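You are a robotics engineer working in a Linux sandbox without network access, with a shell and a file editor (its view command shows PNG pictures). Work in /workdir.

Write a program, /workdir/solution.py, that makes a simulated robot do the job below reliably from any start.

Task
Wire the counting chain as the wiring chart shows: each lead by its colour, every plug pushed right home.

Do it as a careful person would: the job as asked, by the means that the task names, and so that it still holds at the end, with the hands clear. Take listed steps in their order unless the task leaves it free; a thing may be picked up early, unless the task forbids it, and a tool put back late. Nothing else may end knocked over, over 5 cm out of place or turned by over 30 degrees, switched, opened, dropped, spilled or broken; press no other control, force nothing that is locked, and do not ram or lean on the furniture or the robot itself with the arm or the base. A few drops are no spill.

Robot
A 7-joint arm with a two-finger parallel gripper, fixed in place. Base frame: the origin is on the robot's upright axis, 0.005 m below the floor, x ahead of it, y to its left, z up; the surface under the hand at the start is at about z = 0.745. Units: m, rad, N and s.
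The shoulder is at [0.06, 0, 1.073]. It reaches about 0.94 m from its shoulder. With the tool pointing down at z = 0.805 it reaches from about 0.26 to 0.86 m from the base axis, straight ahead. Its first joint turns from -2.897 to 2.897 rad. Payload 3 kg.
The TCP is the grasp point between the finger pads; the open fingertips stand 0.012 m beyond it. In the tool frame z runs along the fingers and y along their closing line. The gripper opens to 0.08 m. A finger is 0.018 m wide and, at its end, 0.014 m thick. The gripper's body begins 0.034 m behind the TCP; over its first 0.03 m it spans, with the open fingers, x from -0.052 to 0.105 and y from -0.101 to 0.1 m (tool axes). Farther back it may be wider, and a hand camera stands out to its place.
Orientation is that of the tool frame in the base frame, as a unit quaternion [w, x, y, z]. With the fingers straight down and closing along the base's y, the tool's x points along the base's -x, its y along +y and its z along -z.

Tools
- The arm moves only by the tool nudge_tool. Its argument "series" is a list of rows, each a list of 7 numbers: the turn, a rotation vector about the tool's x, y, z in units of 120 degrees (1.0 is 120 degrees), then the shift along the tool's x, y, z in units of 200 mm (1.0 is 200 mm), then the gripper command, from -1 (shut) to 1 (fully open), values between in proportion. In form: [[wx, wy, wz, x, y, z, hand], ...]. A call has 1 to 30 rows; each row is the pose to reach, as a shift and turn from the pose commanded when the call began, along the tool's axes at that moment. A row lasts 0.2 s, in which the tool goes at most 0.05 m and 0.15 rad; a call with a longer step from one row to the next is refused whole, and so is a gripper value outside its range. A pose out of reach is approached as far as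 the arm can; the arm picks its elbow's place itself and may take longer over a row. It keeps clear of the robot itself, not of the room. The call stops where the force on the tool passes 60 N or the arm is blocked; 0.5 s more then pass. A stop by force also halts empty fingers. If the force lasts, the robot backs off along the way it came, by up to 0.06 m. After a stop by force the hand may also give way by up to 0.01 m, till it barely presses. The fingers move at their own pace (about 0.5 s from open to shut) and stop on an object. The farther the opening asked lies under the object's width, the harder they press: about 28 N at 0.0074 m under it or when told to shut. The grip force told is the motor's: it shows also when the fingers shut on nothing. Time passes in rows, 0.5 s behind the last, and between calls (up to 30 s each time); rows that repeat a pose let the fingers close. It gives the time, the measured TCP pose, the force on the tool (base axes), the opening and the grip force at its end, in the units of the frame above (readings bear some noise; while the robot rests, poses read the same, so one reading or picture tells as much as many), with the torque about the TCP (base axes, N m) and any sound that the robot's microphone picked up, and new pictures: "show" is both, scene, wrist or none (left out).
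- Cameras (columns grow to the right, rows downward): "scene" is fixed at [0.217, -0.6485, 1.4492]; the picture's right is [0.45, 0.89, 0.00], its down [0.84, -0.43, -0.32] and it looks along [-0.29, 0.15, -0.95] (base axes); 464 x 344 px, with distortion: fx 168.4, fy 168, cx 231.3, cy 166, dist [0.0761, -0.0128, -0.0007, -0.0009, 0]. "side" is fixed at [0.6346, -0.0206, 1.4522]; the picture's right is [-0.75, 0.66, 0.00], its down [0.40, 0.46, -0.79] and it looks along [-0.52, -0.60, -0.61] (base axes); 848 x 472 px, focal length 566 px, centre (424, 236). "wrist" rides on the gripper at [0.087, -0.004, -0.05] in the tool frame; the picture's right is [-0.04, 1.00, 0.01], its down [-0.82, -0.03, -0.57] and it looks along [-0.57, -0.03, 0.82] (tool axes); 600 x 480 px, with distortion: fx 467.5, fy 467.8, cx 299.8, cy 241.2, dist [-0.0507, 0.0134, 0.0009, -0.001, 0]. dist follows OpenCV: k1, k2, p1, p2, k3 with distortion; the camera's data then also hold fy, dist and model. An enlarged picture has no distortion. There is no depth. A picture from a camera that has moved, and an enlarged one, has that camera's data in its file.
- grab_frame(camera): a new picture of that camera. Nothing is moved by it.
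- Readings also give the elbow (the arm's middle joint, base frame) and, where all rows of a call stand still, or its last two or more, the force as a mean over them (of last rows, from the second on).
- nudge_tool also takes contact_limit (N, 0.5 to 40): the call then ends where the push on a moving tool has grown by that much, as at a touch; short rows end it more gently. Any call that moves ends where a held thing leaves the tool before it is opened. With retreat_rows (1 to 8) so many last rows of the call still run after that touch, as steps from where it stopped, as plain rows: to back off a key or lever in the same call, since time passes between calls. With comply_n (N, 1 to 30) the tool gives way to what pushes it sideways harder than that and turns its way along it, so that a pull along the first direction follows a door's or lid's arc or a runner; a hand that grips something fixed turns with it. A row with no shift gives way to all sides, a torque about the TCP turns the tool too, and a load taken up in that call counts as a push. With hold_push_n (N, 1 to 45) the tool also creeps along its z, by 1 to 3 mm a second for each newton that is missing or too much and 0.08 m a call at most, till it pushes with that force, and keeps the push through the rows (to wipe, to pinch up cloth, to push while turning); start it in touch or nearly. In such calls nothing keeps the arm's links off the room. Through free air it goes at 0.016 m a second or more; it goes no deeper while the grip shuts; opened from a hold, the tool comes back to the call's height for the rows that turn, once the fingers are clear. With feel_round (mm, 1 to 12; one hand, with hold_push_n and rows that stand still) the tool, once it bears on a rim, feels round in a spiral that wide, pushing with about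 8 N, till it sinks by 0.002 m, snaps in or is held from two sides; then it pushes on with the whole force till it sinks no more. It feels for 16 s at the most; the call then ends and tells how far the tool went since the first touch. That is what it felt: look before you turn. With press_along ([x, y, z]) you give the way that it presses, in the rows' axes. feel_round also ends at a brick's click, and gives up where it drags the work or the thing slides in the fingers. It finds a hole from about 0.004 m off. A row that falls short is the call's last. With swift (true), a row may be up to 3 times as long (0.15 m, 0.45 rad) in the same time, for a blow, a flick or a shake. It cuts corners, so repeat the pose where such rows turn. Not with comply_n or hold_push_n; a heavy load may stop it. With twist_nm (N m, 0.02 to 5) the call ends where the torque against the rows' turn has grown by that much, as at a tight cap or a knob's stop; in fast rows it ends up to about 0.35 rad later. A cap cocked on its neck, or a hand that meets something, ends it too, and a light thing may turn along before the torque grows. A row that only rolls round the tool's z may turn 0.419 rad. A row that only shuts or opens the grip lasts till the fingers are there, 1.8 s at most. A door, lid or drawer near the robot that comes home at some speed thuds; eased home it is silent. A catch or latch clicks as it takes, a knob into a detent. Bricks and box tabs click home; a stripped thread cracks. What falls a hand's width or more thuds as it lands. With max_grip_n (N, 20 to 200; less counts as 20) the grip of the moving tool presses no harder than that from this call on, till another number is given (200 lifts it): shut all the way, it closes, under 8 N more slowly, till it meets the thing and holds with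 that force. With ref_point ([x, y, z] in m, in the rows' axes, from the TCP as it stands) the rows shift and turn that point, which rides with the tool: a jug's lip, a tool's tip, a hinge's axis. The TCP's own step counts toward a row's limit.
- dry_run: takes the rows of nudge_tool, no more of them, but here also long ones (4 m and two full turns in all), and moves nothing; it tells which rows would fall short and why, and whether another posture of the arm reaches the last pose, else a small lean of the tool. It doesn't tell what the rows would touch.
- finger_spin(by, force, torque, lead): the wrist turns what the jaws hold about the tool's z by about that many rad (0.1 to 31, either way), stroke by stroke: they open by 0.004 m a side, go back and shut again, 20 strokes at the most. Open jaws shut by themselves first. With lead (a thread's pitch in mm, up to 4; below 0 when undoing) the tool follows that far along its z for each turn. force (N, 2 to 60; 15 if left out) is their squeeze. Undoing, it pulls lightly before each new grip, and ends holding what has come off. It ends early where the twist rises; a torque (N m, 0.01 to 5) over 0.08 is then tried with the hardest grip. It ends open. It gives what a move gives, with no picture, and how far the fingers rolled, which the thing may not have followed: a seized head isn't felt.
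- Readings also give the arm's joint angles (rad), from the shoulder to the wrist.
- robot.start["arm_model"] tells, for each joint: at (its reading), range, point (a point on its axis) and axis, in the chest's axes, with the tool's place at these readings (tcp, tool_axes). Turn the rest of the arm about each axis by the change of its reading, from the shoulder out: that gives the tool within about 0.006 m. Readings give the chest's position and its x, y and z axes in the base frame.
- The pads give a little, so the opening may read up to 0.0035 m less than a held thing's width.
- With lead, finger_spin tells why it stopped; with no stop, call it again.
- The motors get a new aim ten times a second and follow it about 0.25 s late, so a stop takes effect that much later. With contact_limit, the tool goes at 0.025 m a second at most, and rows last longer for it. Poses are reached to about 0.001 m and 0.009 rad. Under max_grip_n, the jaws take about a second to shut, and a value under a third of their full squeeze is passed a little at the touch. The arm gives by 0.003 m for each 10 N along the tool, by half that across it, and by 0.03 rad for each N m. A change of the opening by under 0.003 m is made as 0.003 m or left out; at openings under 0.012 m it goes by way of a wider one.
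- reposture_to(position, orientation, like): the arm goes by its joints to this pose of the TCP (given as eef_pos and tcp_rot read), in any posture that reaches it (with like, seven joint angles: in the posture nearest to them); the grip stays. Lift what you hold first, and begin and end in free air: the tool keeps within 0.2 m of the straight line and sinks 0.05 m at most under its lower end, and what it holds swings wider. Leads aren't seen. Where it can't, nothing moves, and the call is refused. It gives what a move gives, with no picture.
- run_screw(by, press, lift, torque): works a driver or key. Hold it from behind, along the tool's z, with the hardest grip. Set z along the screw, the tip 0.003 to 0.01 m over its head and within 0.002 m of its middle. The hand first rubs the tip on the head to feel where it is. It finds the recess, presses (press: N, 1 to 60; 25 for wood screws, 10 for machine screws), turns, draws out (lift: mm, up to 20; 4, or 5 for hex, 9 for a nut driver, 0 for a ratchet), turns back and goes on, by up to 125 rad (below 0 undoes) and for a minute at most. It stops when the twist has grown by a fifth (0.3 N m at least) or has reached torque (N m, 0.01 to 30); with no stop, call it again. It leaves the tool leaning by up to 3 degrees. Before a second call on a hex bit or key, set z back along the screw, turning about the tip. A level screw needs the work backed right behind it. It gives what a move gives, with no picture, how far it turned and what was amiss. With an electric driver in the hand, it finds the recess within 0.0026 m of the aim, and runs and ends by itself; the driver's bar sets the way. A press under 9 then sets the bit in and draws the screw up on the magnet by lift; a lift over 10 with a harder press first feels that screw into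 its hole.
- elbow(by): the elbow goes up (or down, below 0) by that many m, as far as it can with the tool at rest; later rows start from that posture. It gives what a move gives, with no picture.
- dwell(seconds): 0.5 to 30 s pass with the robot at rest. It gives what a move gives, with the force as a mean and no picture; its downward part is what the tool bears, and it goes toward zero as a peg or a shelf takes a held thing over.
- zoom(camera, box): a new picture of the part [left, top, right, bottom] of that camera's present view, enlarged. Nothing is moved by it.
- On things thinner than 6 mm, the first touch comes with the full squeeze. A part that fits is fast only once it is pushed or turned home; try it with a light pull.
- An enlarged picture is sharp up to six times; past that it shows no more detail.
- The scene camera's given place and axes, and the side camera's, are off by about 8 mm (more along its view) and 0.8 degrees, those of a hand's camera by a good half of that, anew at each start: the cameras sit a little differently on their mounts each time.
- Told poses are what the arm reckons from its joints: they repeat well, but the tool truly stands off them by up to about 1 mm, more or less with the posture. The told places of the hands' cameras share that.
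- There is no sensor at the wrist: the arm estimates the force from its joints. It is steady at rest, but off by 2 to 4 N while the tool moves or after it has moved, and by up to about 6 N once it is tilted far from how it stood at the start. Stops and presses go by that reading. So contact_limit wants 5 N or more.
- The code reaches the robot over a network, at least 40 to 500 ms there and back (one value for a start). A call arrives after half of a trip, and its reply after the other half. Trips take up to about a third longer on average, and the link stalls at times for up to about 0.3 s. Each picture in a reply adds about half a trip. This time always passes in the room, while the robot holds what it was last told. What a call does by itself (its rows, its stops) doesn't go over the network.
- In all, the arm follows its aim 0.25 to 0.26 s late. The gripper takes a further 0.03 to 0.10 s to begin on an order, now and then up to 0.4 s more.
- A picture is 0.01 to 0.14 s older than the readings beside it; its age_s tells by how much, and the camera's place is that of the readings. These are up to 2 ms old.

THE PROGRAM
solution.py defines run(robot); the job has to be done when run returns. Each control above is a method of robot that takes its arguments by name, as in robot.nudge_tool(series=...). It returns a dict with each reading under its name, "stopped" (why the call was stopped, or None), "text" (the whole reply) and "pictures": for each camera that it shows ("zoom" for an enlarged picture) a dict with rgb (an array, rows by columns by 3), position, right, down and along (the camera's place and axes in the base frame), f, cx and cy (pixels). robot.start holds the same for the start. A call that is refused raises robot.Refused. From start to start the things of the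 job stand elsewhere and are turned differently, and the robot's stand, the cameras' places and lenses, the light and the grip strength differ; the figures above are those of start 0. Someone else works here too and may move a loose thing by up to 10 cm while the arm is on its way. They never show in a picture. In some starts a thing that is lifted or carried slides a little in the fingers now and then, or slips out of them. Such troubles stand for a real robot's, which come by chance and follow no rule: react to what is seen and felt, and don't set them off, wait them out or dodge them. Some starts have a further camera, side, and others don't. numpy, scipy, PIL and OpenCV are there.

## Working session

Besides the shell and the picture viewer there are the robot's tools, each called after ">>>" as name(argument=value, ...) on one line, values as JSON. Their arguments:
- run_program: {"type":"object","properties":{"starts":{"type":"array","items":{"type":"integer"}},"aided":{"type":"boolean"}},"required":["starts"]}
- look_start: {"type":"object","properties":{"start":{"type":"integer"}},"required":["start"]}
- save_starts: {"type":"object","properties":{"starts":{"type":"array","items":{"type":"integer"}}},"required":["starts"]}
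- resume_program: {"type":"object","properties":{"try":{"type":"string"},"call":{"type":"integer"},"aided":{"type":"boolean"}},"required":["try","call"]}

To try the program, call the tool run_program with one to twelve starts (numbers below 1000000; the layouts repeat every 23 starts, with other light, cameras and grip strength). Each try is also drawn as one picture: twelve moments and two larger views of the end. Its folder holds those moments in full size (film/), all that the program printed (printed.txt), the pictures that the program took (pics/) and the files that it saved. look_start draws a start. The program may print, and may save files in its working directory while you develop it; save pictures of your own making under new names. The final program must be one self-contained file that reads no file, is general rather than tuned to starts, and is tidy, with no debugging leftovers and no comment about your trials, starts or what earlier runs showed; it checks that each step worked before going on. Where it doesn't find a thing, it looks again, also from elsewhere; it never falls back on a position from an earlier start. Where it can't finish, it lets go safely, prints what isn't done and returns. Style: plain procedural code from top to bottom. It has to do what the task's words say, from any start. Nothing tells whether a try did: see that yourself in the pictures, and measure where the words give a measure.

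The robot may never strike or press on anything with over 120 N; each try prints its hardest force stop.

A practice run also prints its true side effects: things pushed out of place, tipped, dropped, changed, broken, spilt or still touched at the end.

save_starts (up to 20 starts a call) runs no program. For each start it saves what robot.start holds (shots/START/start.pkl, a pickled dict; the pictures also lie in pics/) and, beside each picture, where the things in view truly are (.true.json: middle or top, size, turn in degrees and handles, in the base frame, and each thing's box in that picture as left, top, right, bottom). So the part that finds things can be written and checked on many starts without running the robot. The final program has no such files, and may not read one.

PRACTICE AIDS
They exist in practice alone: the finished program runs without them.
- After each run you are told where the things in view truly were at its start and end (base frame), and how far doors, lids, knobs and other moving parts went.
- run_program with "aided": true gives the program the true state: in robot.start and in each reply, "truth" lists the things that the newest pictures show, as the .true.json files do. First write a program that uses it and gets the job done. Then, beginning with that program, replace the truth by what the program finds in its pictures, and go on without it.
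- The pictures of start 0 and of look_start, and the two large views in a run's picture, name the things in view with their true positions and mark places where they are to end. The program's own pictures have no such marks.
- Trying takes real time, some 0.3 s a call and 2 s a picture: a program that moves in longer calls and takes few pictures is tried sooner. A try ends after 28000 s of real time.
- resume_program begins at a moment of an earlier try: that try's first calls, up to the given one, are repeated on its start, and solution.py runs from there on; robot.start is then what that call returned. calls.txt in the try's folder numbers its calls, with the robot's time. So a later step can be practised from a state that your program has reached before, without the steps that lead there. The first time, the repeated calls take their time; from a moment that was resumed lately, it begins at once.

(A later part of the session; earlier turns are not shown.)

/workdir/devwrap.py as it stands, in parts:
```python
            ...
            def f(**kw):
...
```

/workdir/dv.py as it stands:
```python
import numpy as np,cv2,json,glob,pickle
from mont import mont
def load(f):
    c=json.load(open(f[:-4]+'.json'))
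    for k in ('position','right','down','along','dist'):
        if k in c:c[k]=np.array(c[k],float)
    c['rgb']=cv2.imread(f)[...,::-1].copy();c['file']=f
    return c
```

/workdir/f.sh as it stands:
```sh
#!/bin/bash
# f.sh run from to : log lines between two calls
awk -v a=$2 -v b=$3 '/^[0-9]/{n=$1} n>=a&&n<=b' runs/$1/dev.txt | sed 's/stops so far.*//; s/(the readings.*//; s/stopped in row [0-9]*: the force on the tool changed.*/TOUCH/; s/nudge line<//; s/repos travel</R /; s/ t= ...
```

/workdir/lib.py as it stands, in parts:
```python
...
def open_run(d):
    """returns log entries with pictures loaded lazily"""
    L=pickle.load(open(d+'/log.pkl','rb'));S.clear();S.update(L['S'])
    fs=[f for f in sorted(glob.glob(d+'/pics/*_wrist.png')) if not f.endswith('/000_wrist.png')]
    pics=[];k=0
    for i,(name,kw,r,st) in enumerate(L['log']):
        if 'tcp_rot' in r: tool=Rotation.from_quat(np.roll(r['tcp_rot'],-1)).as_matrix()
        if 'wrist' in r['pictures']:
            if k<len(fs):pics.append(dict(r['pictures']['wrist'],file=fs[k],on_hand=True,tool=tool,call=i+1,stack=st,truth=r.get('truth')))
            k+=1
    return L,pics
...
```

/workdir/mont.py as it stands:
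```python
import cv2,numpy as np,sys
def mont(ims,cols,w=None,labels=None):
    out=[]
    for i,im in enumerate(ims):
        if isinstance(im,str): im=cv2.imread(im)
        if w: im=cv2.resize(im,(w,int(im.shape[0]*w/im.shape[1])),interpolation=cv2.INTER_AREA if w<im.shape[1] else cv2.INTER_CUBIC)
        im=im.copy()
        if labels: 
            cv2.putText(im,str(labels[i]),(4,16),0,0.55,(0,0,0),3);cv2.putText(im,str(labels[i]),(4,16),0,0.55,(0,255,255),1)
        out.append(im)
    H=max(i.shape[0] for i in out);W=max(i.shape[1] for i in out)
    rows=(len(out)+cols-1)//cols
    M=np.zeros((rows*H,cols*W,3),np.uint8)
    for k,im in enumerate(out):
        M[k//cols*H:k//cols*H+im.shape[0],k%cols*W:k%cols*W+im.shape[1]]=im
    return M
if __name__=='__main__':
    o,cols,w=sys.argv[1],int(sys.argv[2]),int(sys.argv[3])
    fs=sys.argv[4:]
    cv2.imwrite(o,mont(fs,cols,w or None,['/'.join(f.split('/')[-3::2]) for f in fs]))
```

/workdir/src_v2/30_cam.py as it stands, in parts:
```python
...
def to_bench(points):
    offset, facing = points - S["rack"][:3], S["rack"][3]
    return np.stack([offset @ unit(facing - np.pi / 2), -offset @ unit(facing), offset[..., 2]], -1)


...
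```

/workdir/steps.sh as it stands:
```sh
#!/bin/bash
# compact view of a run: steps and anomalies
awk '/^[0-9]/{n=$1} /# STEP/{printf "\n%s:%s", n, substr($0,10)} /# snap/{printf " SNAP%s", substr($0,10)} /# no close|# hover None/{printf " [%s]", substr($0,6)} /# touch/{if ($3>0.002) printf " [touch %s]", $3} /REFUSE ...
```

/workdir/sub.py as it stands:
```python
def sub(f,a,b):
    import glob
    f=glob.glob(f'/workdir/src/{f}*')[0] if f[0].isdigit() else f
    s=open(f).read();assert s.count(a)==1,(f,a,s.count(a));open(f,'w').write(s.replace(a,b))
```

```bash
cd /workdir && grep -h REFUSED runs/011_start*/dev.txt | cut -d' ' -f2- | sed 's/[0-9.]\+/N/g' | cut -c1-300 | sort | uniq -c; awk '/^[0-9]/{n=$1} n>=266&&n<=276' runs/011_start22/dev.txt | cut -c1-330; cat > jq.py <<'EOF'
from lib import *
L,p=open_run('runs/'+sys.argv[1])
for i in range(int(sys.argv[2]),int(sys.argv[3])+1):
    n,kw,r,st=L['log'][i-1]
    if 'joint angles' in r and n!='grab_frame':print(i,n[:5],st[1],(to_bench(np.array(r['eef_pos']))*1000).round(),np.round(r['joint angles'],2),np.round(kw['like'],2) if 'like' in kw else '')
EOF
python3 jq.py 011_start22 262 276
```

```text
    261 reposture_to REFUSED it found no way there; nothing moved
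266 grab_ TRUTH<carry<plug_in  
   # way 1 [([393, 140, 40], 90)]
267 nudge line<haul<carry t=590.0 p=[321.2, 140.0, 139.8] F=[0.8, -0.2, -1.0] w=13.2  
268 grab_ TRUTH<carry<plug_in  
   # way 2 [([-54, 154, 6], 90), ([339, 139, 131], 90)]
269 nudge line<haul<carry t=598.1 p=[281.0, 140.0, 299.6] F=[0.4, 0.4, -0.9] w=13.2  
270 grab_ TRUTH<carry<plug_in  
   # way 3 [([-16, 159, 9], 67), ([295, 129, 291], 90)]
271 nudge line<haul<carry t=606.9 p=[281.6, 140.0, 479.7] F=[-0.3, 0.6, -2.9] w=13.2  
272 grab_ TRUTH<carry<plug_in  
   # way 4 [([262, 191, 66], 4), ([286, 123, 472], 90)]
273 nudge line<line<haul t=622.6 p=[-53.8, 250.4, 480.0] F=[0.8, 0.9, -2.4] w=13.2  
274 nudge line<line<haul t=635.9 p=[-347.4, 347.7, 479.6] F=[0.6, 1.1, -0.6] w=13.2  out of reach, approached as far as the arm can: row 27 (row 27: joint 7 at its end (1 is at the shoulder); short by 0.008 m and 0.017 rad)
   # NOTE short
275 nudge line<haul<carry t=637.1 p=[-347.8, 348.7, 478.3] F=[0.5, 1.1, -0.4] w=13.2  out of reach, approached as far as the arm can: row 1 (row 1: joint 7 at its end (1 is at the shoulder); short by 0.01 m and 0.017 rad)
   # NOTE short
276 nudge line<haul<carry t=638.2 p=[-348.6, 349.2, 478.4] F=[1.1, 1.2, -1.4] w=13.2  out of reach, approached as far as the arm can: row 1 (row 1: joint 7 at its end (1 is at the shoulder); short by 0.01 m and 0.017 rad)
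   # NOTE short
262 nudge grip [375. 106.  15.] [ 0.45  0.87 -0.69  2.08 -0.06  0.32  1.62] 
263 nudge haul [375. 107.  39.] [ 0.48  0.81 -0.72  2.1  -0.07  0.35  1.61] 
265 nudge haul [375. 140.  49.] [ 0.54  0.75 -0.78  2.23 -0.09  0.3   1.61] 
267 nudge haul [321. 140. 140.] [ 0.81  0.52 -0.96  2.29 -0.21  0.51  1.69] 
269 nudge haul [281. 140. 300.] [ 1.17 -0.3  -1.24  2.34 -1.03  0.82  1.59] 
271 nudge haul [282. 140. 480.] [ 1.1  -0.75 -0.98  2.17 -0.98  1.09  0.82] 
273 nudge line [-54. 250. 480.] [ 1.22 -0.27 -0.46  2.01 -0.65  1.42  1.7 ] 
274 nudge line [-347.  348.  480.] [ 1.24  0.85 -0.38  0.44 -0.19  2.18  2.06] 
275 nudge haul [-348.  349.  478.] [ 1.23  0.87 -0.38  0.39 -0.18  2.2   2.06] 
276 nudge haul [-349.  349.  478.] [ 1.24  0.86 -0.38  0.42 -0.18  2.19  2.06] 
```

```bash
cd /workdir && ./f.sh 011_start15 56 68;  python3 jq.py 011_start15 44 66; ./f.sh 011_start15 304 322
```

```text
56 haul<carry p=[-54.0,298.4,399.9] F=[-1.2,-0.8,1.1] w=13.0  
57 grab_ TRUTH<carry<plug_in  
   # way 7 [([-37,290,393],92),([-151,346,15],46)]
58 haul<carry p=[41.8,228.4,300.2] F=[-0.7,0.4,3.1] w=13.0  
59 grab_ TRUTH<carry<plug_in  
   # way 8 [([55,214,293],92),([-146,339,7],90)]
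60 haul<carry p=[102.2,115.0,130.4] F=[0.5,-0.3,3.1] w=13.0  
61 grab_ TRUTH<carry<plug_in  
   # way 9 [([102,95,123],92),([-145,338,7],90)]
61 reposture_to REFUSED it found no way there; nothing moved
62 travel<push_home p=[102.1,115.3,131.3] F=[0.7,-1.0,0.8] w=13.0  
62 reposture_to REFUSED it found no way there; nothing moved
63 travel<push_home p=[101.9,115.2,130.1] F=[-0.3,-1.0,0.6] w=13.0  
64 R push_home<plug_in p=[102.3,115.0,130.6] F=[-1.4,0.1,3.4] w=13.0 dq=0.04 dp=0.5  
65 R push_home<plug_in p=[102.4,115.2,130.0] F=[0.7,-1.7,1.0] w=13.0 dq=0.06 dp=0.3  
66 R push_home<plug_in p=[102.7,114.8,130.2] F=[0.1,-0.1,0.3] w=13.0 dq=0.04 dp=0.2  
67 R push_home<plug_in p=[102.7,114.3,130.0] F=[-0.3,0.2,0.0] w=13.0 dq=0.47 dp=0.4  
68 haul<push_home p=[112.2,52.6,69.9] F=[-0.1,0.6,1.0] w=13.0  
44 nudge haul [-195.  140.   50.] [ 0.04  0.83  0.55  2.02  0.    0.02 -0.89] 
46 nudge haul [-141.  141.  140.] [-0.24  0.6   0.75  2.18  0.03  0.15 -0.93] 
48 nudge haul [-23. 140. 300.] [-0.63 -0.01  1.01  2.35  0.58  0.36 -0.87] 
50 nudge haul [114. 140. 480.] [-0.78 -0.45  0.79  2.19  0.61  0.83 -0.56] 
52 nudge haul [-142.  322.  480.] [-0.94 -1.2   1.11  1.84  0.55  1.73  1.23] 
54 nudge haul [-122.  318.  440.] [-0.9  -1.24  1.14  1.98  0.58  1.64  1.22] 
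56 nudge haul [-54. 298. 400.] [-0.88 -1.27  1.15  2.21  0.63  1.45  1.06] 
58 nudge haul [ 42. 228. 300.] [-0.96 -1.08  1.35  2.5   0.86  0.83  0.48] 
60 nudge haul [102. 115. 130.] [-1.98 -0.64  2.29  2.21  1.7   0.23 -1.15] 
62 nudge travel [102. 115. 131.] [-2.   -0.62  2.3   2.22  1.72  0.25 -1.24] 
63 nudge travel [102. 115. 130.] [-2.   -0.63  2.3   2.21  1.71  0.24 -1.2 ] 
64 repos push_home [102. 115. 131.] [ 0.26  0.43  0.1   2.27  1.18 -0.19 -0.95] [ 0.27  0.43  0.08  2.26  1.22 -0.19 -0.98]
65 repos push_home [102. 115. 130.] [ 0.35  0.42 -0.03  2.32  0.95 -0.18 -0.66] [ 0.35  0.42 -0.03  2.34  0.88 -0.18 -0.6 ]
66 repos push_home [103. 115. 130.] [ 0.36  0.41 -0.1   2.4   0.49 -0.19 -0.26] [ 0.36  0.4  -0.11  2.4   0.45 -0.19 -0.22]
304 grab_ TRUTH<carry<plug_in  
   # way 2 [([-180,12,44],92),([-341,326,121],94)]
305 haul<carry p=[-275.5,110.1,130.3] F=[1.9,1.1,-1.2] w=13.0  
306 grab_ TRUTH<carry<plug_in  
   # way 3 [([-180,12,44],92),([-276,93,121],93)]
307 R push_home<plug_in p=[-274.5,109.6,129.8] F=[0.9,0.2,-0.2] w=13.0 dq=0.00 dp=0.7  
308 haul<push_home p=[-274.4,52.0,69.4] F=[0.0,1.9,2.9] w=13.0  
309 haul<push_home p=[-276.1,43.7,53.5] F=[0.2,1.1,2.4] w=13.0  
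310 press<push_home p=[-276.7,37.1,53.0] F=[0.1,6.3,2.4] w=13.0  
311 press<push_home p=[-276.5,34.0,52.5] F=[0.5,7.9,2.1] w=13.0  
312 press<push_home p=[-276.6,32.4,52.6] F=[1.0,10.5,1.1] w=13.0  
313 press<push_home p=[-276.7,31.6,52.3] F=[4.0,18.0,4.5] w=13.0  
314 press<push_home p=[-276.8,30.9,52.0] F=[4.7,24.0,4.5] w=13.0  
315 press<push_home p=[-276.9,29.1,51.7] F=[6.6,28.4,5.1] w=13.0  
316 press<push_home p=[-276.8,26.9,51.2] F=[6.9,30.2,5.7] w=13.0  
317 press<push_home p=[-276.7,24.4,50.9] F=[7.6,30.5,5.2] w=13.0  
318 press<push_home p=[-276.2,17.4,53.5] F=[7.3,22.7,3.6] w=13.0 stopped in row 3: the force on the tool passed its limit at 68 N 
   # snap [-1.2,0.4,17.4] 23
319 leave_socket<plug_in p=[-276.2,17.5,53.5] F=[0.8,0.3,2.4] w=13.0  
320 grip<leave_socket p=[-276.2,17.7,52.6] F=[0.2,0.2,1.9] w=27.0  
321 haul<leave_socket p=[-276.3,27.5,82.8] F=[0.7,0.5,0.4] w=27.0  
322 haul<rise p=[-276.1,27.5,84.6] F=[0.8,0.0,0.7] w=27.0  
```

```bash
cd /workdir && for k in 9 3; do echo "== $k"; ./steps.sh runs/011_start$k | sed 's/\( \[short\]\| \[REFUSED\]\)\{2,\}/ [S\/R]/g' | cut -c1-230 | head -16; done; cat > pr.py <<'EOF'
import sys,re
for d in sys.argv[1:]:
    cur=[];print(d)
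    for l in open(d+'/dev.txt'):
        if 'line<press<push_home' in l:
            p=eval(re.search(r'p=(\[.*?\])',l)[1]);F=eval(re.search(r'F=(\[.*?\])',l)[1])
            cur.append('%.1f:%.0f(%.0f,%.0f)%s'%(p[1],F[1],F[0],F[2],'*' if 'snap' in l else ''))
        elif cur and l[0].isdigit():print('  ',l.split()[0],' '.join(cur));cur=[]
EOF
python3 pr.py runs/011_start*
```

```text
== 9

30: red 1 [0.332, 0.158] -85 [-0.398, 0.364] 111 [S/R] [not in 5 0.0132]
81: yellow draw 1.0 s 15 [0.235, 0.089] [0.207, 0.158] head 36 58 tilt 0.0 open 21 final -87 [w 2.8]
102: red 1 [0.345, 0.144] -47 [-0.398, 0.364] 111 [S/R] [not in 5 0.0131]
152: yellow 5 [0.267, 0.166] -115 [-0.194, 0.256] 83 SNAP [0.1, -0.7, 27.6] 24
202: yellow 2 [-0.184, 0.266] 122 SNAP [-0.2, -0.5, 27.7] 24
240: blue 3 [0.169, 0.238] -86 [0.273, 0.256] -83 SNAP [0.0, -0.7, 27.3] 25
292: blue 6 [0.257, 0.288] -102 SNAP [-0.1, -1.1, 27.8] 26
331: green 7 [-0.351, 0.141] 81 [-0.031, 0.256] 83 SNAP [-0.2, -0.6, 26.9] 23
382: green 4 [-0.025, 0.295] 111 SNAP [-0.1, -0.7, 27.6] 18
419: red 1 [0.345, 0.139] -5 [-0.398, 0.364] 111 [raised]
432: red draw 1.1 s 15 [0.342, 0.185] [0.382, 0.14] head 2 -15 tilt 0.0 open 14 final -14 [w 3.4]
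453: red 1 [0.403, 0.101] 9 [-0.398, 0.364] 111 [S/R] [not in 5 0.0131]
505: red 1 [0.293, 0.359] 51 [-0.398, 0.364] 111 [S/R] [not in 5 0.0131] [short]
568: red 1 [0.386, 0.295] 62 [-0.398, 0.364] 111 [S/R] [not in 5 0.0132]
623: red 1 [0.387, 0.36] 7 [-0.398, 0.364] 111 [S/R] [not in 5 0.0132]
== 3

31: yellow 5 [-0.186, 0.103] 23 [-0.233, 0.17] 65 SNAP [-0.5, -0.4, 27.8] 24
79: yellow draw 2.7 s 95 [-0.094, 0.202] [-0.114, 0.162] head 101 -21 tilt 0.0 open 14 final 80 [w 2.7]
99: yellow draw 4.7 s 155 [-0.053, 0.152] [0.03, 0.189] head 140 -35 tilt 0.0 open 43 final 105 [w 1.5]
120: yellow draw 1.2 s 25 [-0.096, 0.184] [-0.101, 0.259] head 81 -1 tilt 0.0 open 14 final 80 [w 2.7]
140: yellow draw 1.4 s -19 [-0.144, 0.239] [-0.152, 0.164] head 71 5 tilt 0.0 open 23 final 76 [w 12.9]
159: yellow draw 1.7 s -19 [-0.162, 0.154] [-0.168, 0.244] head 66 14 tilt 0.0 open 23 final 80 [w 12.9]
178: yellow 2 [-0.179, 0.246] 87 SNAP [-0.3, 0.6, 28.2] 22
217: red draw 1.3 s 15 [0.3, 0.104] [0.332, 0.171] head 54 45 tilt 0.0 open 30 final -80 [w 1.5]
238: red 1 [0.379, 0.168] -88 [-0.398, 0.364] 111 [S/R] [not in 5 0.0129]
289: red 1 [0.385, 0.16] -67 [-0.398, 0.364] 111 [S/R] [not in 5 0.0129]
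341: green 4 [0.177, 0.323] -113 [0.29, 0.313] -94 SNAP [-0.1, -1.2, 28.6] 23
397: green 7 [0.271, 0.341] -114 SNAP [-0.1, 0.1, 27.9] 20
437: red 1 [0.141, 0.365] 62 [-0.398, 0.364] 111 [S/R] [touch 0.1444] [no touch]
455: red 1 [0.141, 0.365] 62 [-0.398, 0.364] 111 [S/R] [touch 0.1445] [no touch]
473: blue 3 [-0.083, 0.318] 105 [0.273, 0.256] -83 SNAP [-0.4, 0.4, 28.7] 27
runs/011_start15
   75 35.7:2(-2,2) 34.0:6(-2,3) 30.8:5(-1,3)* 29.9:11(0,4) 29.9:18(0,6)
   124 35.5:2(0,0) 33.6:5(0,1) 31.6:9(0,2) 29.1:11(0,2)* 27.7:15(2,3) 27.5:25(4,6)
   179 37.0:4(-1,2) 36.9:13(-1,4) 31.2:7(-1,4) 28.5:8(-0,3)* 27.0:13(-0,4) 26.9:22(0,6)
   219 35.3:3(1,2) 33.4:6(2,3) 31.7:10(2,4) 28.6:10(2,4)* 27.3:14(4,5) 27.2:22(6,7)
   274 39.0:10(2,1) 34.1:7(2,-2) 32.2:10(3,-0) 32.1:19(6,5) 29.1:21(4,5)*
   319 37.1:6(0,2) 34.0:8(0,2) 32.4:10(1,1) 31.6:18(4,4) 30.9:24(5,4) 29.1:28(7,5) 26.9:30(7,6) 24.4:30(8,5) 17.4:23(7,4)*
   372 36.4:5(-1,0) 33.3:6(-0,-2) 31.4:10(-0,2) 31.0:17(-0,4) 28.1:18(0,5)* 26.8:23(2,6)
   426 35.9:2(0,0) 33.7:5(0,-2) 31.8:9(0,1) 30.6:14(-0,2) 27.5:15(-1,2)* 27.3:22(-1,4)
runs/011_start22
   77 35.8:3(0,-2) 33.4:6(-1,-1) 32.1:10(-1,-0) 30.6:15(-1,1) 27.5:15(-1,0)* 27.1:23(0,2)
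   140 36.5:4(-0,-0) 33.8:6(-0,0) 33.0:11(1,1) 31.9:17(2,1) 30.6:20(4,0) 27.3:22(5,0) 24.0:24(5,1)*
   196 36.6:4(-0,-1) 34.1:7(-0,-2) 33.0:13(-1,-1) 31.7:18(0,2) 31.3:24(-0,4) 29.9:30(-0,4) 25.7:26(-2,3)*
   240 37.0:6(-0,-1) 37.0:16(0,1) 33.0:13(0,-0) 32.1:18(1,1) 30.3:21(2,1) 28.6:25(1,1) 27.6:30(2,3) 23.6:26(2,1)*
   394 37.8:6(0,0) 37.8:15(1,3) 37.6:24(2,4)
   402 36.0:2(-0,-0) 34.3:6(-0,-0) 32.1:8(0,-0) 31.1:15(3,2) 29.3:18(4,3) 26.9:21(4,3)*
   443 35.7:3(-1,-1) 33.8:5(0,0) 32.2:8(-0,1) 30.2:12(-0,2) 27.4:13(-0,2)* 27.1:19(0,3)
runs/011_start3
   71 36.3:2(2,-2) 33.7:6(0,0) 32.8:12(1,0) 31.9:17(2,2) 28.3:18(2,3)* 27.8:24(3,5)
   208 36.9:3(1,-0) 34.2:6(2,1) 33.1:12(4,3) 32.1:19(5,3) 28.2:14(3,3)* 28.2:22(6,5)
   389 37.1:3(-0,1) 34.3:2(0,-0) 33.4:10(0,2) 32.3:17(2,4) 28.6:16(5,3)* 28.6:23(6,5)
   429 36.4:3(1,0) 33.6:4(1,1) 32.8:10(2,2) 28.4:5(0,2)* 27.8:13(-0,3) 27.9:20(0,4)
   514 37.8:6(3,-0) 34.5:7(2,1) 33.9:12(3,2) 32.9:19(3,4) 28.7:16(2,4)* 28.7:27(3,6)
   553 36.1:2(2,-0) 33.9:5(1,-2) 32.5:8(2,1) 29.3:7(-0,1)* 28.6:14(-0,3) 28.5:22(0,5)
runs/011_start9
   194 36.3:5(0,-0) 34.1:7(-0,-0) 32.4:12(-0,1) 30.0:15(-0,3) 27.8:15(-2,3)* 27.6:24(-2,5)
   231 36.2:4(-1,0) 33.6:7(0,1) 32.3:11(1,2) 30.3:14(1,2) 27.8:15(2,3)* 27.7:24(2,4)
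   283 36.3:8(-1,1) 33.8:8(1,1) 32.8:12(2,2) 30.3:16(2,2) 27.7:17(3,3)* 27.3:25(3,5)
   323 36.3:6(-2,-0) 33.8:9(-2,0) 32.7:14(-1,2) 31.1:18(-1,2) 28.2:18(-1,3)* 27.8:26(-1,5)
   374 35.6:6(-1,0) 34.6:10(-2,1) 32.2:13(-1,2) 30.8:18(-1,4) 28.3:18(-1,4)* 26.9:23(-1,5)
   411 36.8:8(-1,1) 33.8:9(-1,2) 32.6:15(-0,3) 31.2:18(0,4) 27.6:18(-1,4)*
```

```bash
cd /workdir && python3 story.py runs/011_start3:0:240 runs/011_start22:0:210 runs/011_start15:228:290; awk '/^[0-9]/{n=$1} n>=70&&n<=180&&/# yellow/' runs/011_start3/dev.txt;  awk '/^[0-9]/{n=$1} n>=40&&n<=70&&/# way|REFUSED/' runs/011_start3/dev.txt; awk '/^[0-9]/{n=$1} n>=50&&n<=110&&/# way [6-9]|REFUSED|# yellow/' runs/011_start22/dev.txt; python3 jq.py 011_start3 58 66
```

```text
   # yellow (True, [-0.214, 0.235], 100, 4.0) len 79 under trouble 8.8999
   # yellow (True, [-0.238, 0.161], 90, 4.0) len 79 under trouble 9.0504
   # yellow (True, [-0.15, 0.17], 72, 4.0) len 79 under trouble 9.0141
   # yellow (True, [-0.153, 0.236], 71, 4.0) len 79 under trouble 8.9399
   # yellow (True, [-0.171, 0.15], 66, 4.0) len 79 under trouble 9.0894
   # yellow (True, [-0.179, 0.246], 87, 0.0) len 79 under trouble 5.1072
   # way 0 [([-187, 103, 31], 90), ([157, 30, 8], 89)]
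   # way 1 [([-187, 123, 41], 90), ([156, 29, 8], 90)]
   # way 2 [([-158, 145, 131], 90), ([160, 32, 8], 88)]
   # way 3 [([-39, 165, 292], 93), ([138, 76, 9], 85)]
   # way 4 [([89, 122, 472], 93), ([114, 160, 65], 6)]
   # way 5 [([-207, 168, 471], 92), ([-263, 199, 65], 3)]
   # way 6 [([-189, 176, 432], 93), ([-256, 219, 26], 0)]
   # way 7 [([-123, 197, 392], 93), ([-236, 224, 16], 48)]
   # way 8 [([-5, 180, 292], 93), ([-229, 223, 10], 81)]
   # way 9 [([79, 89, 123], 93), ([-236, 242, 10], 80)]
   # way 6 [([-141, 271, 432], 90), ([-200, 304, 26], 2)]
   # way 7 [([-71, 264, 392], 90), ([-180, 314, 15], 45)]
   # way 8 [([32, 207, 291], 90), ([-171, 312, 7], 90)]
   # way 9 [([94, 96, 122], 90), ([-171, 311, 7], 90)]
   # yellow (True, [-0.084, 0.262], 92, 4.0) len 79 under trouble 6.8998
   # yellow (True, [-0.046, 0.329], 98, 0.0) len 79 under trouble 2.9053
58 nudge haul [-21. 187. 300.] [ 0.89  0.09 -0.45  2.05 -0.53  1.15  1.98] 
60 nudge haul [ 79. 107. 131.] [ 0.33  0.39 -0.34  2.3  -0.78 -0.07  0.96] 
62 repos push_home [ 79. 108. 130.] [ 0.48  0.4  -0.38  2.36 -0.06 -0.1   0.34] [ 0.47  0.4  -0.36  2.36 -0.   -0.11  0.28]
63 nudge haul [112.  52.  70.] [ 0.2   0.63 -0.18  2.14 -0.1  -0.14  0.29] 
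64 nudge haul [112.  45.  53.] [ 0.19  0.69 -0.18  2.1  -0.09 -0.16  0.29] 
65 nudge press [112.  36.  53.] [ 0.18  0.7  -0.17  2.07 -0.1  -0.13  0.28] 
66 nudge press [112.  34.  53.] [ 0.18  0.7  -0.16  2.06 -0.1  -0.13  0.28] 
```

View /workdir/v/a.png

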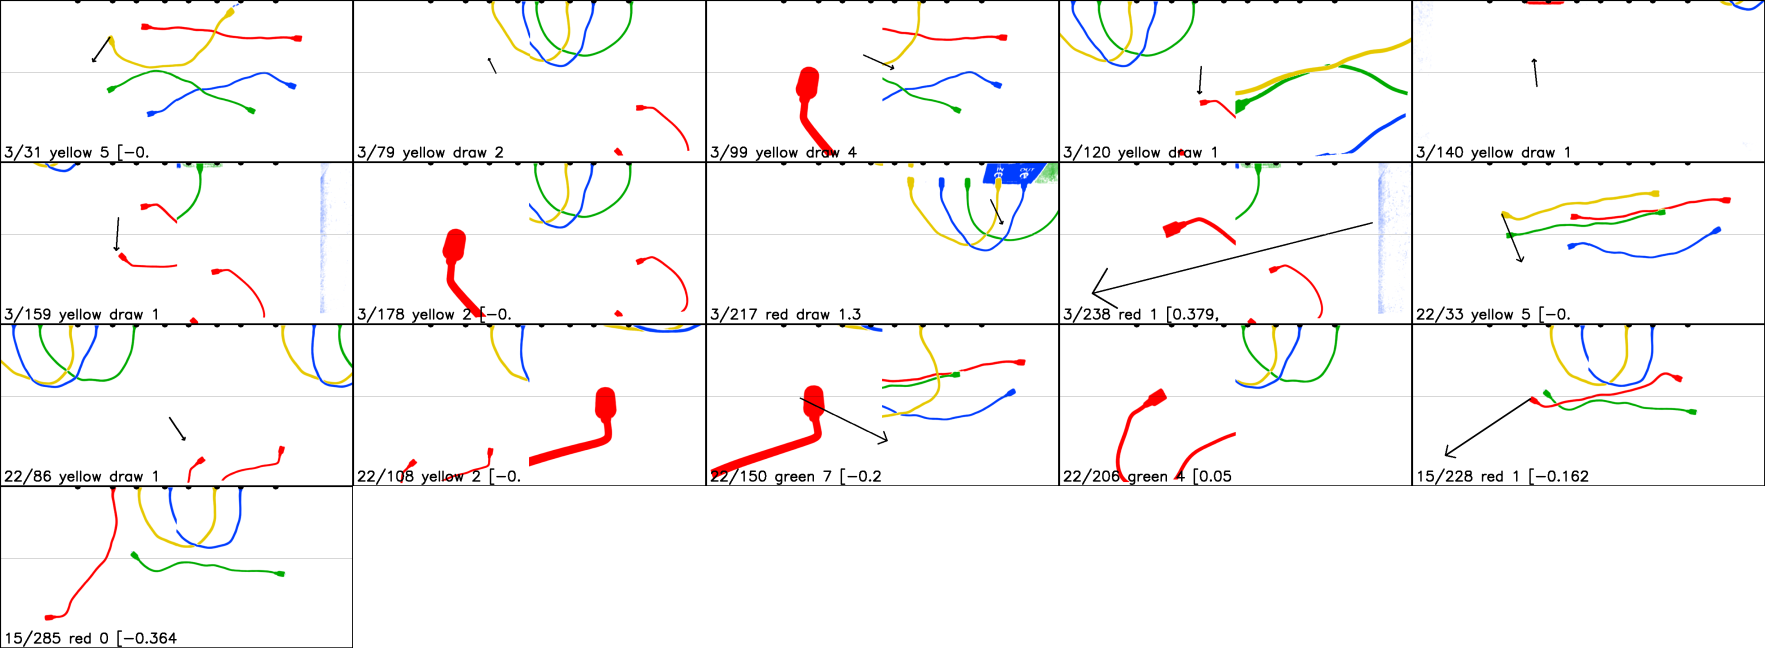

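```bash
cd /workdir && python3 - <<'EOF'
from sub import sub
sub('lib.py',"sorted(glob.glob(d+'/pics/*_wrist.png'))","sorted(glob.glob(d+'/pics/*_wrist.png'),key=lambda f:int(f.split('/')[-1].split('_')[0]))")
EOF
python3 story.py runs/011_start3:0:240 runs/011_start22:0:210 runs/011_start9:80:105; python3 jq.py 011_start22 46 72
```

```text
47 nudge haul [-226.  149.   50.] [ 0.13  0.84  0.5   1.93 -0.01  0.05 -0.78] 
49 nudge haul [-174.  153.  140.] [-0.13  0.6   0.68  2.12  0.03  0.15 -0.83] 
51 nudge haul [-60. 140. 300.] [-0.37  0.04  0.79  2.3   0.36  0.32 -0.6 ] 
53 nudge haul [ 88. 140. 480.] [-0.51 -0.39  0.6   2.21  0.38  0.76 -0.29] 
55 nudge haul [-178.  276.  480.] [-1.16 -0.86  1.43  1.51  0.34  1.72  1.54] 
57 nudge haul [-157.  276.  440.] [-1.08 -0.89  1.4   1.7   0.35  1.61  1.53] 
59 nudge haul [-88. 270. 400.] [-0.96 -0.9   1.32  1.98  0.35  1.43  1.45] 
61 nudge haul [ 19. 218. 300.] [-0.98 -0.8   1.37  2.39  0.37  0.83  1.07] 
63 nudge haul [ 95. 112. 130.] [-2.58 -0.4   2.77  2.43  0.08 -0.17  0.23] 
65 repos push_home [ 95. 112. 130.] [-2.67 -0.39  2.84  2.44  0.03 -0.18  0.2 ] [-2.65 -0.39  2.74  2.42 -0.38 -0.18  0.56]
66 repos push_home [ 95. 112. 129.] [ 0.37  0.38 -0.15  2.42  0.33 -0.19 -0.11] [ 0.38  0.38 -0.17  2.43  0.25 -0.18 -0.03]
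67 repos push_home [ 94. 112. 130.] [ 0.46  0.39 -0.22  2.42  0.38 -0.18 -0.09] [ 0.46  0.39 -0.24  2.43  0.29 -0.17 -0.01]
68 repos push_home [ 94. 114. 130.] [ 0.56  0.4  -0.38  2.44  0.06 -0.17  0.25] [ 0.56  0.4  -0.39  2.43  0.02 -0.17  0.28]
69 nudge haul [112.  52.  70.] [ 0.31  0.64 -0.2   2.19  0.   -0.2   0.24] 
70 nudge haul [112.  44.  53.] [ 0.29  0.7  -0.19  2.14  0.   -0.21  0.24] 
71 nudge press [112.  36.  53.] [ 0.28  0.71 -0.18  2.12 -0.   -0.19  0.24] 
72 nudge press [112.  33.  53.] [ 0.28  0.71 -0.18  2.11 -0.   -0.18  0.24] 
```

View /workdir/v/a.png

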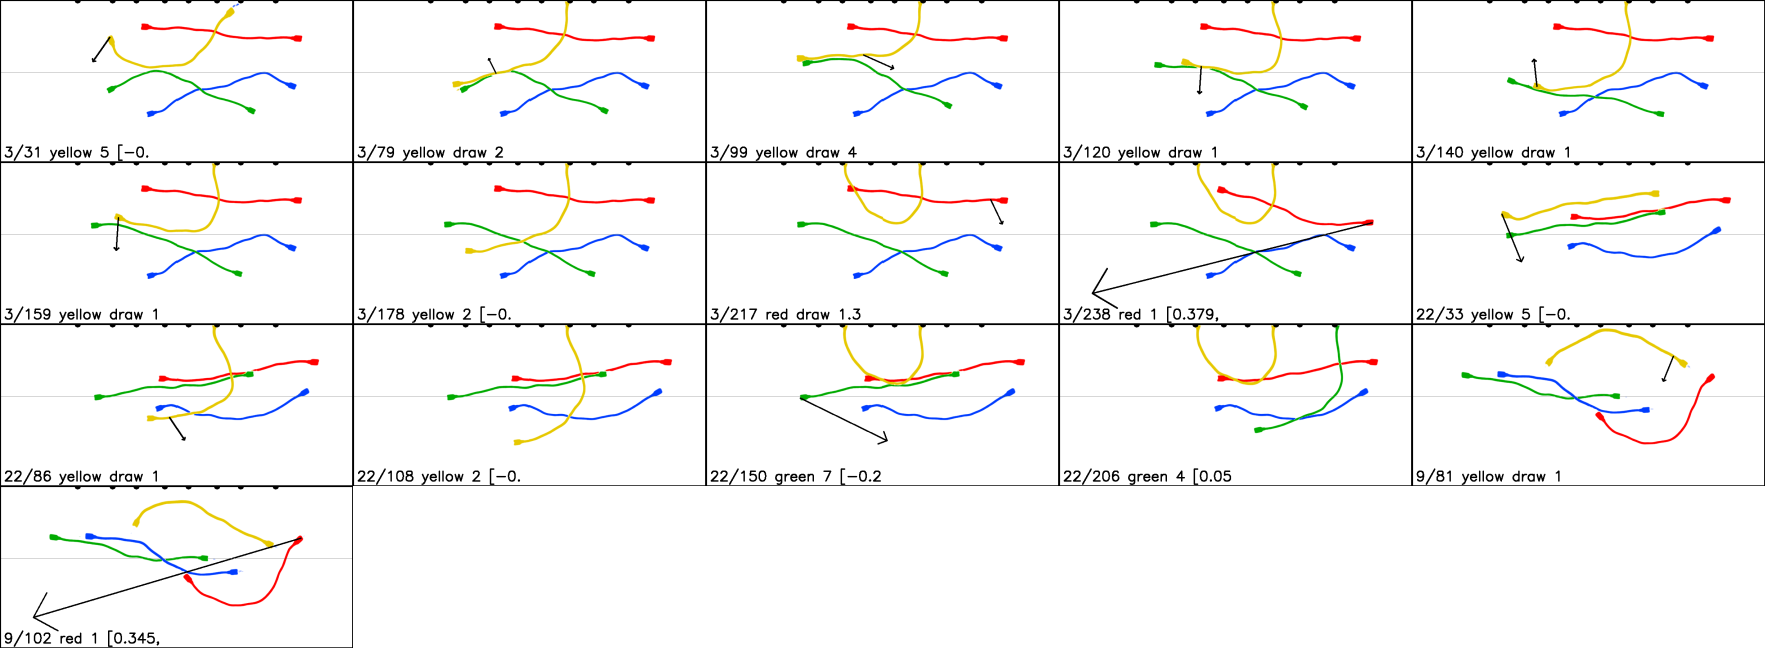

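```bash
cd /workdir && cat > hv.py <<'EOF'
import sys,re,numpy as np
R=[]
for d in sys.argv[1:]:
    for l in open(d+'/dev.txt'):
        if l[0].isdigit():n=l.split()[0]
        x=[float(a) for a in re.findall(r'-?\d+\.\d+',l)]
        if '# above' in l:a=x
        if '# hover' in l:
            if x:R.append([1000*(x[0]-a[0]),1000*(x[1]-a[1]),1000*x[2],x[3]-a[3],x[4],a[4],x[5]])
            else:print(d,n,'None',a)
np.set_printoptions(precision=2,suppress=True)
print(len(R),'du dv w dhead pitch agr1 agr2');print(np.percentile(R,[0,5,25,50,75,95,100],axis=0))
EOF
python3 hv.py runs/011_start*; grep -h 'touch 0.1' -B6 runs/011_start3/dev.txt | head -8 | cut -c1-260; python3 mont.py v/a.jpg 4 400 $(python3 - <<'EOF'
from lib import *
L,p=open_run('runs/011_start15')
print(*[q['file'] for q in p if 380<q['call']<412 and 'pick_up' in q['stack']])
EOF
)
```

```text
runs/011_start15 388 None [0.3384, 0.275, 0.007, -123.3365, 1.0]
106 du dv w dhead pitch agr1 agr2
[[ -1.2   -0.8    4.8   -1.84 -12.71   1.     0.63]
 [ -0.78  -0.6    5.43  -1.16  -7.94   1.     0.86]
 [ -0.1   -0.3    6.3   -0.48  -1.74   1.     0.92]
 [  0.    -0.1    6.8   -0.11   0.24   1.     0.95]
 [  0.2    0.     7.2    0.36   2.56   1.     0.97]
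 [  0.6    0.35   8.35   1.1    6.78   1.     0.98]
 [  1.1    1.7    9.7    2.71  11.21   1.     1.  ]]
444 nudge line<travel<hover t=1109.3 p=[150.5, 369.3, 159.6] F=[-0.4, -0.2, -0.3] w=80.2  out of reach, approached as far as the arm can: row 4 (row 4: the arm would meet the robot's body; short by 0.002 m and 0.105 rad)
   # above [0.1409, 0.3664, 0.007] 62.1318 1.0
445 nudge line<pick_up<plug_in t=1111.0 p=[150.6, 369.2, 159.6] F=[-0.4, -0.2, -0.3] w=23.2  out of reach, approached as far as the arm can: row 1 (row 1: the arm would meet the robot's body; short by 0.028 m and 0.0 rad)
446 grab_ look<pick_up<plug_in  
   # hover [0.1406, 0.3661, 0.007] 62.7983 4.7215 0.9667
447 nudge line<touch_down<pick_up t=1112.8 p=[150.6, 369.2, 159.6] F=[-0.4, -0.1, -0.2] w=23.2  out of reach, approached as far as the arm can: row 1 (row 1: the arm would meet the robot's body; short by 0.018 m and 0.0 rad)
   # touch 0.1444
--
```

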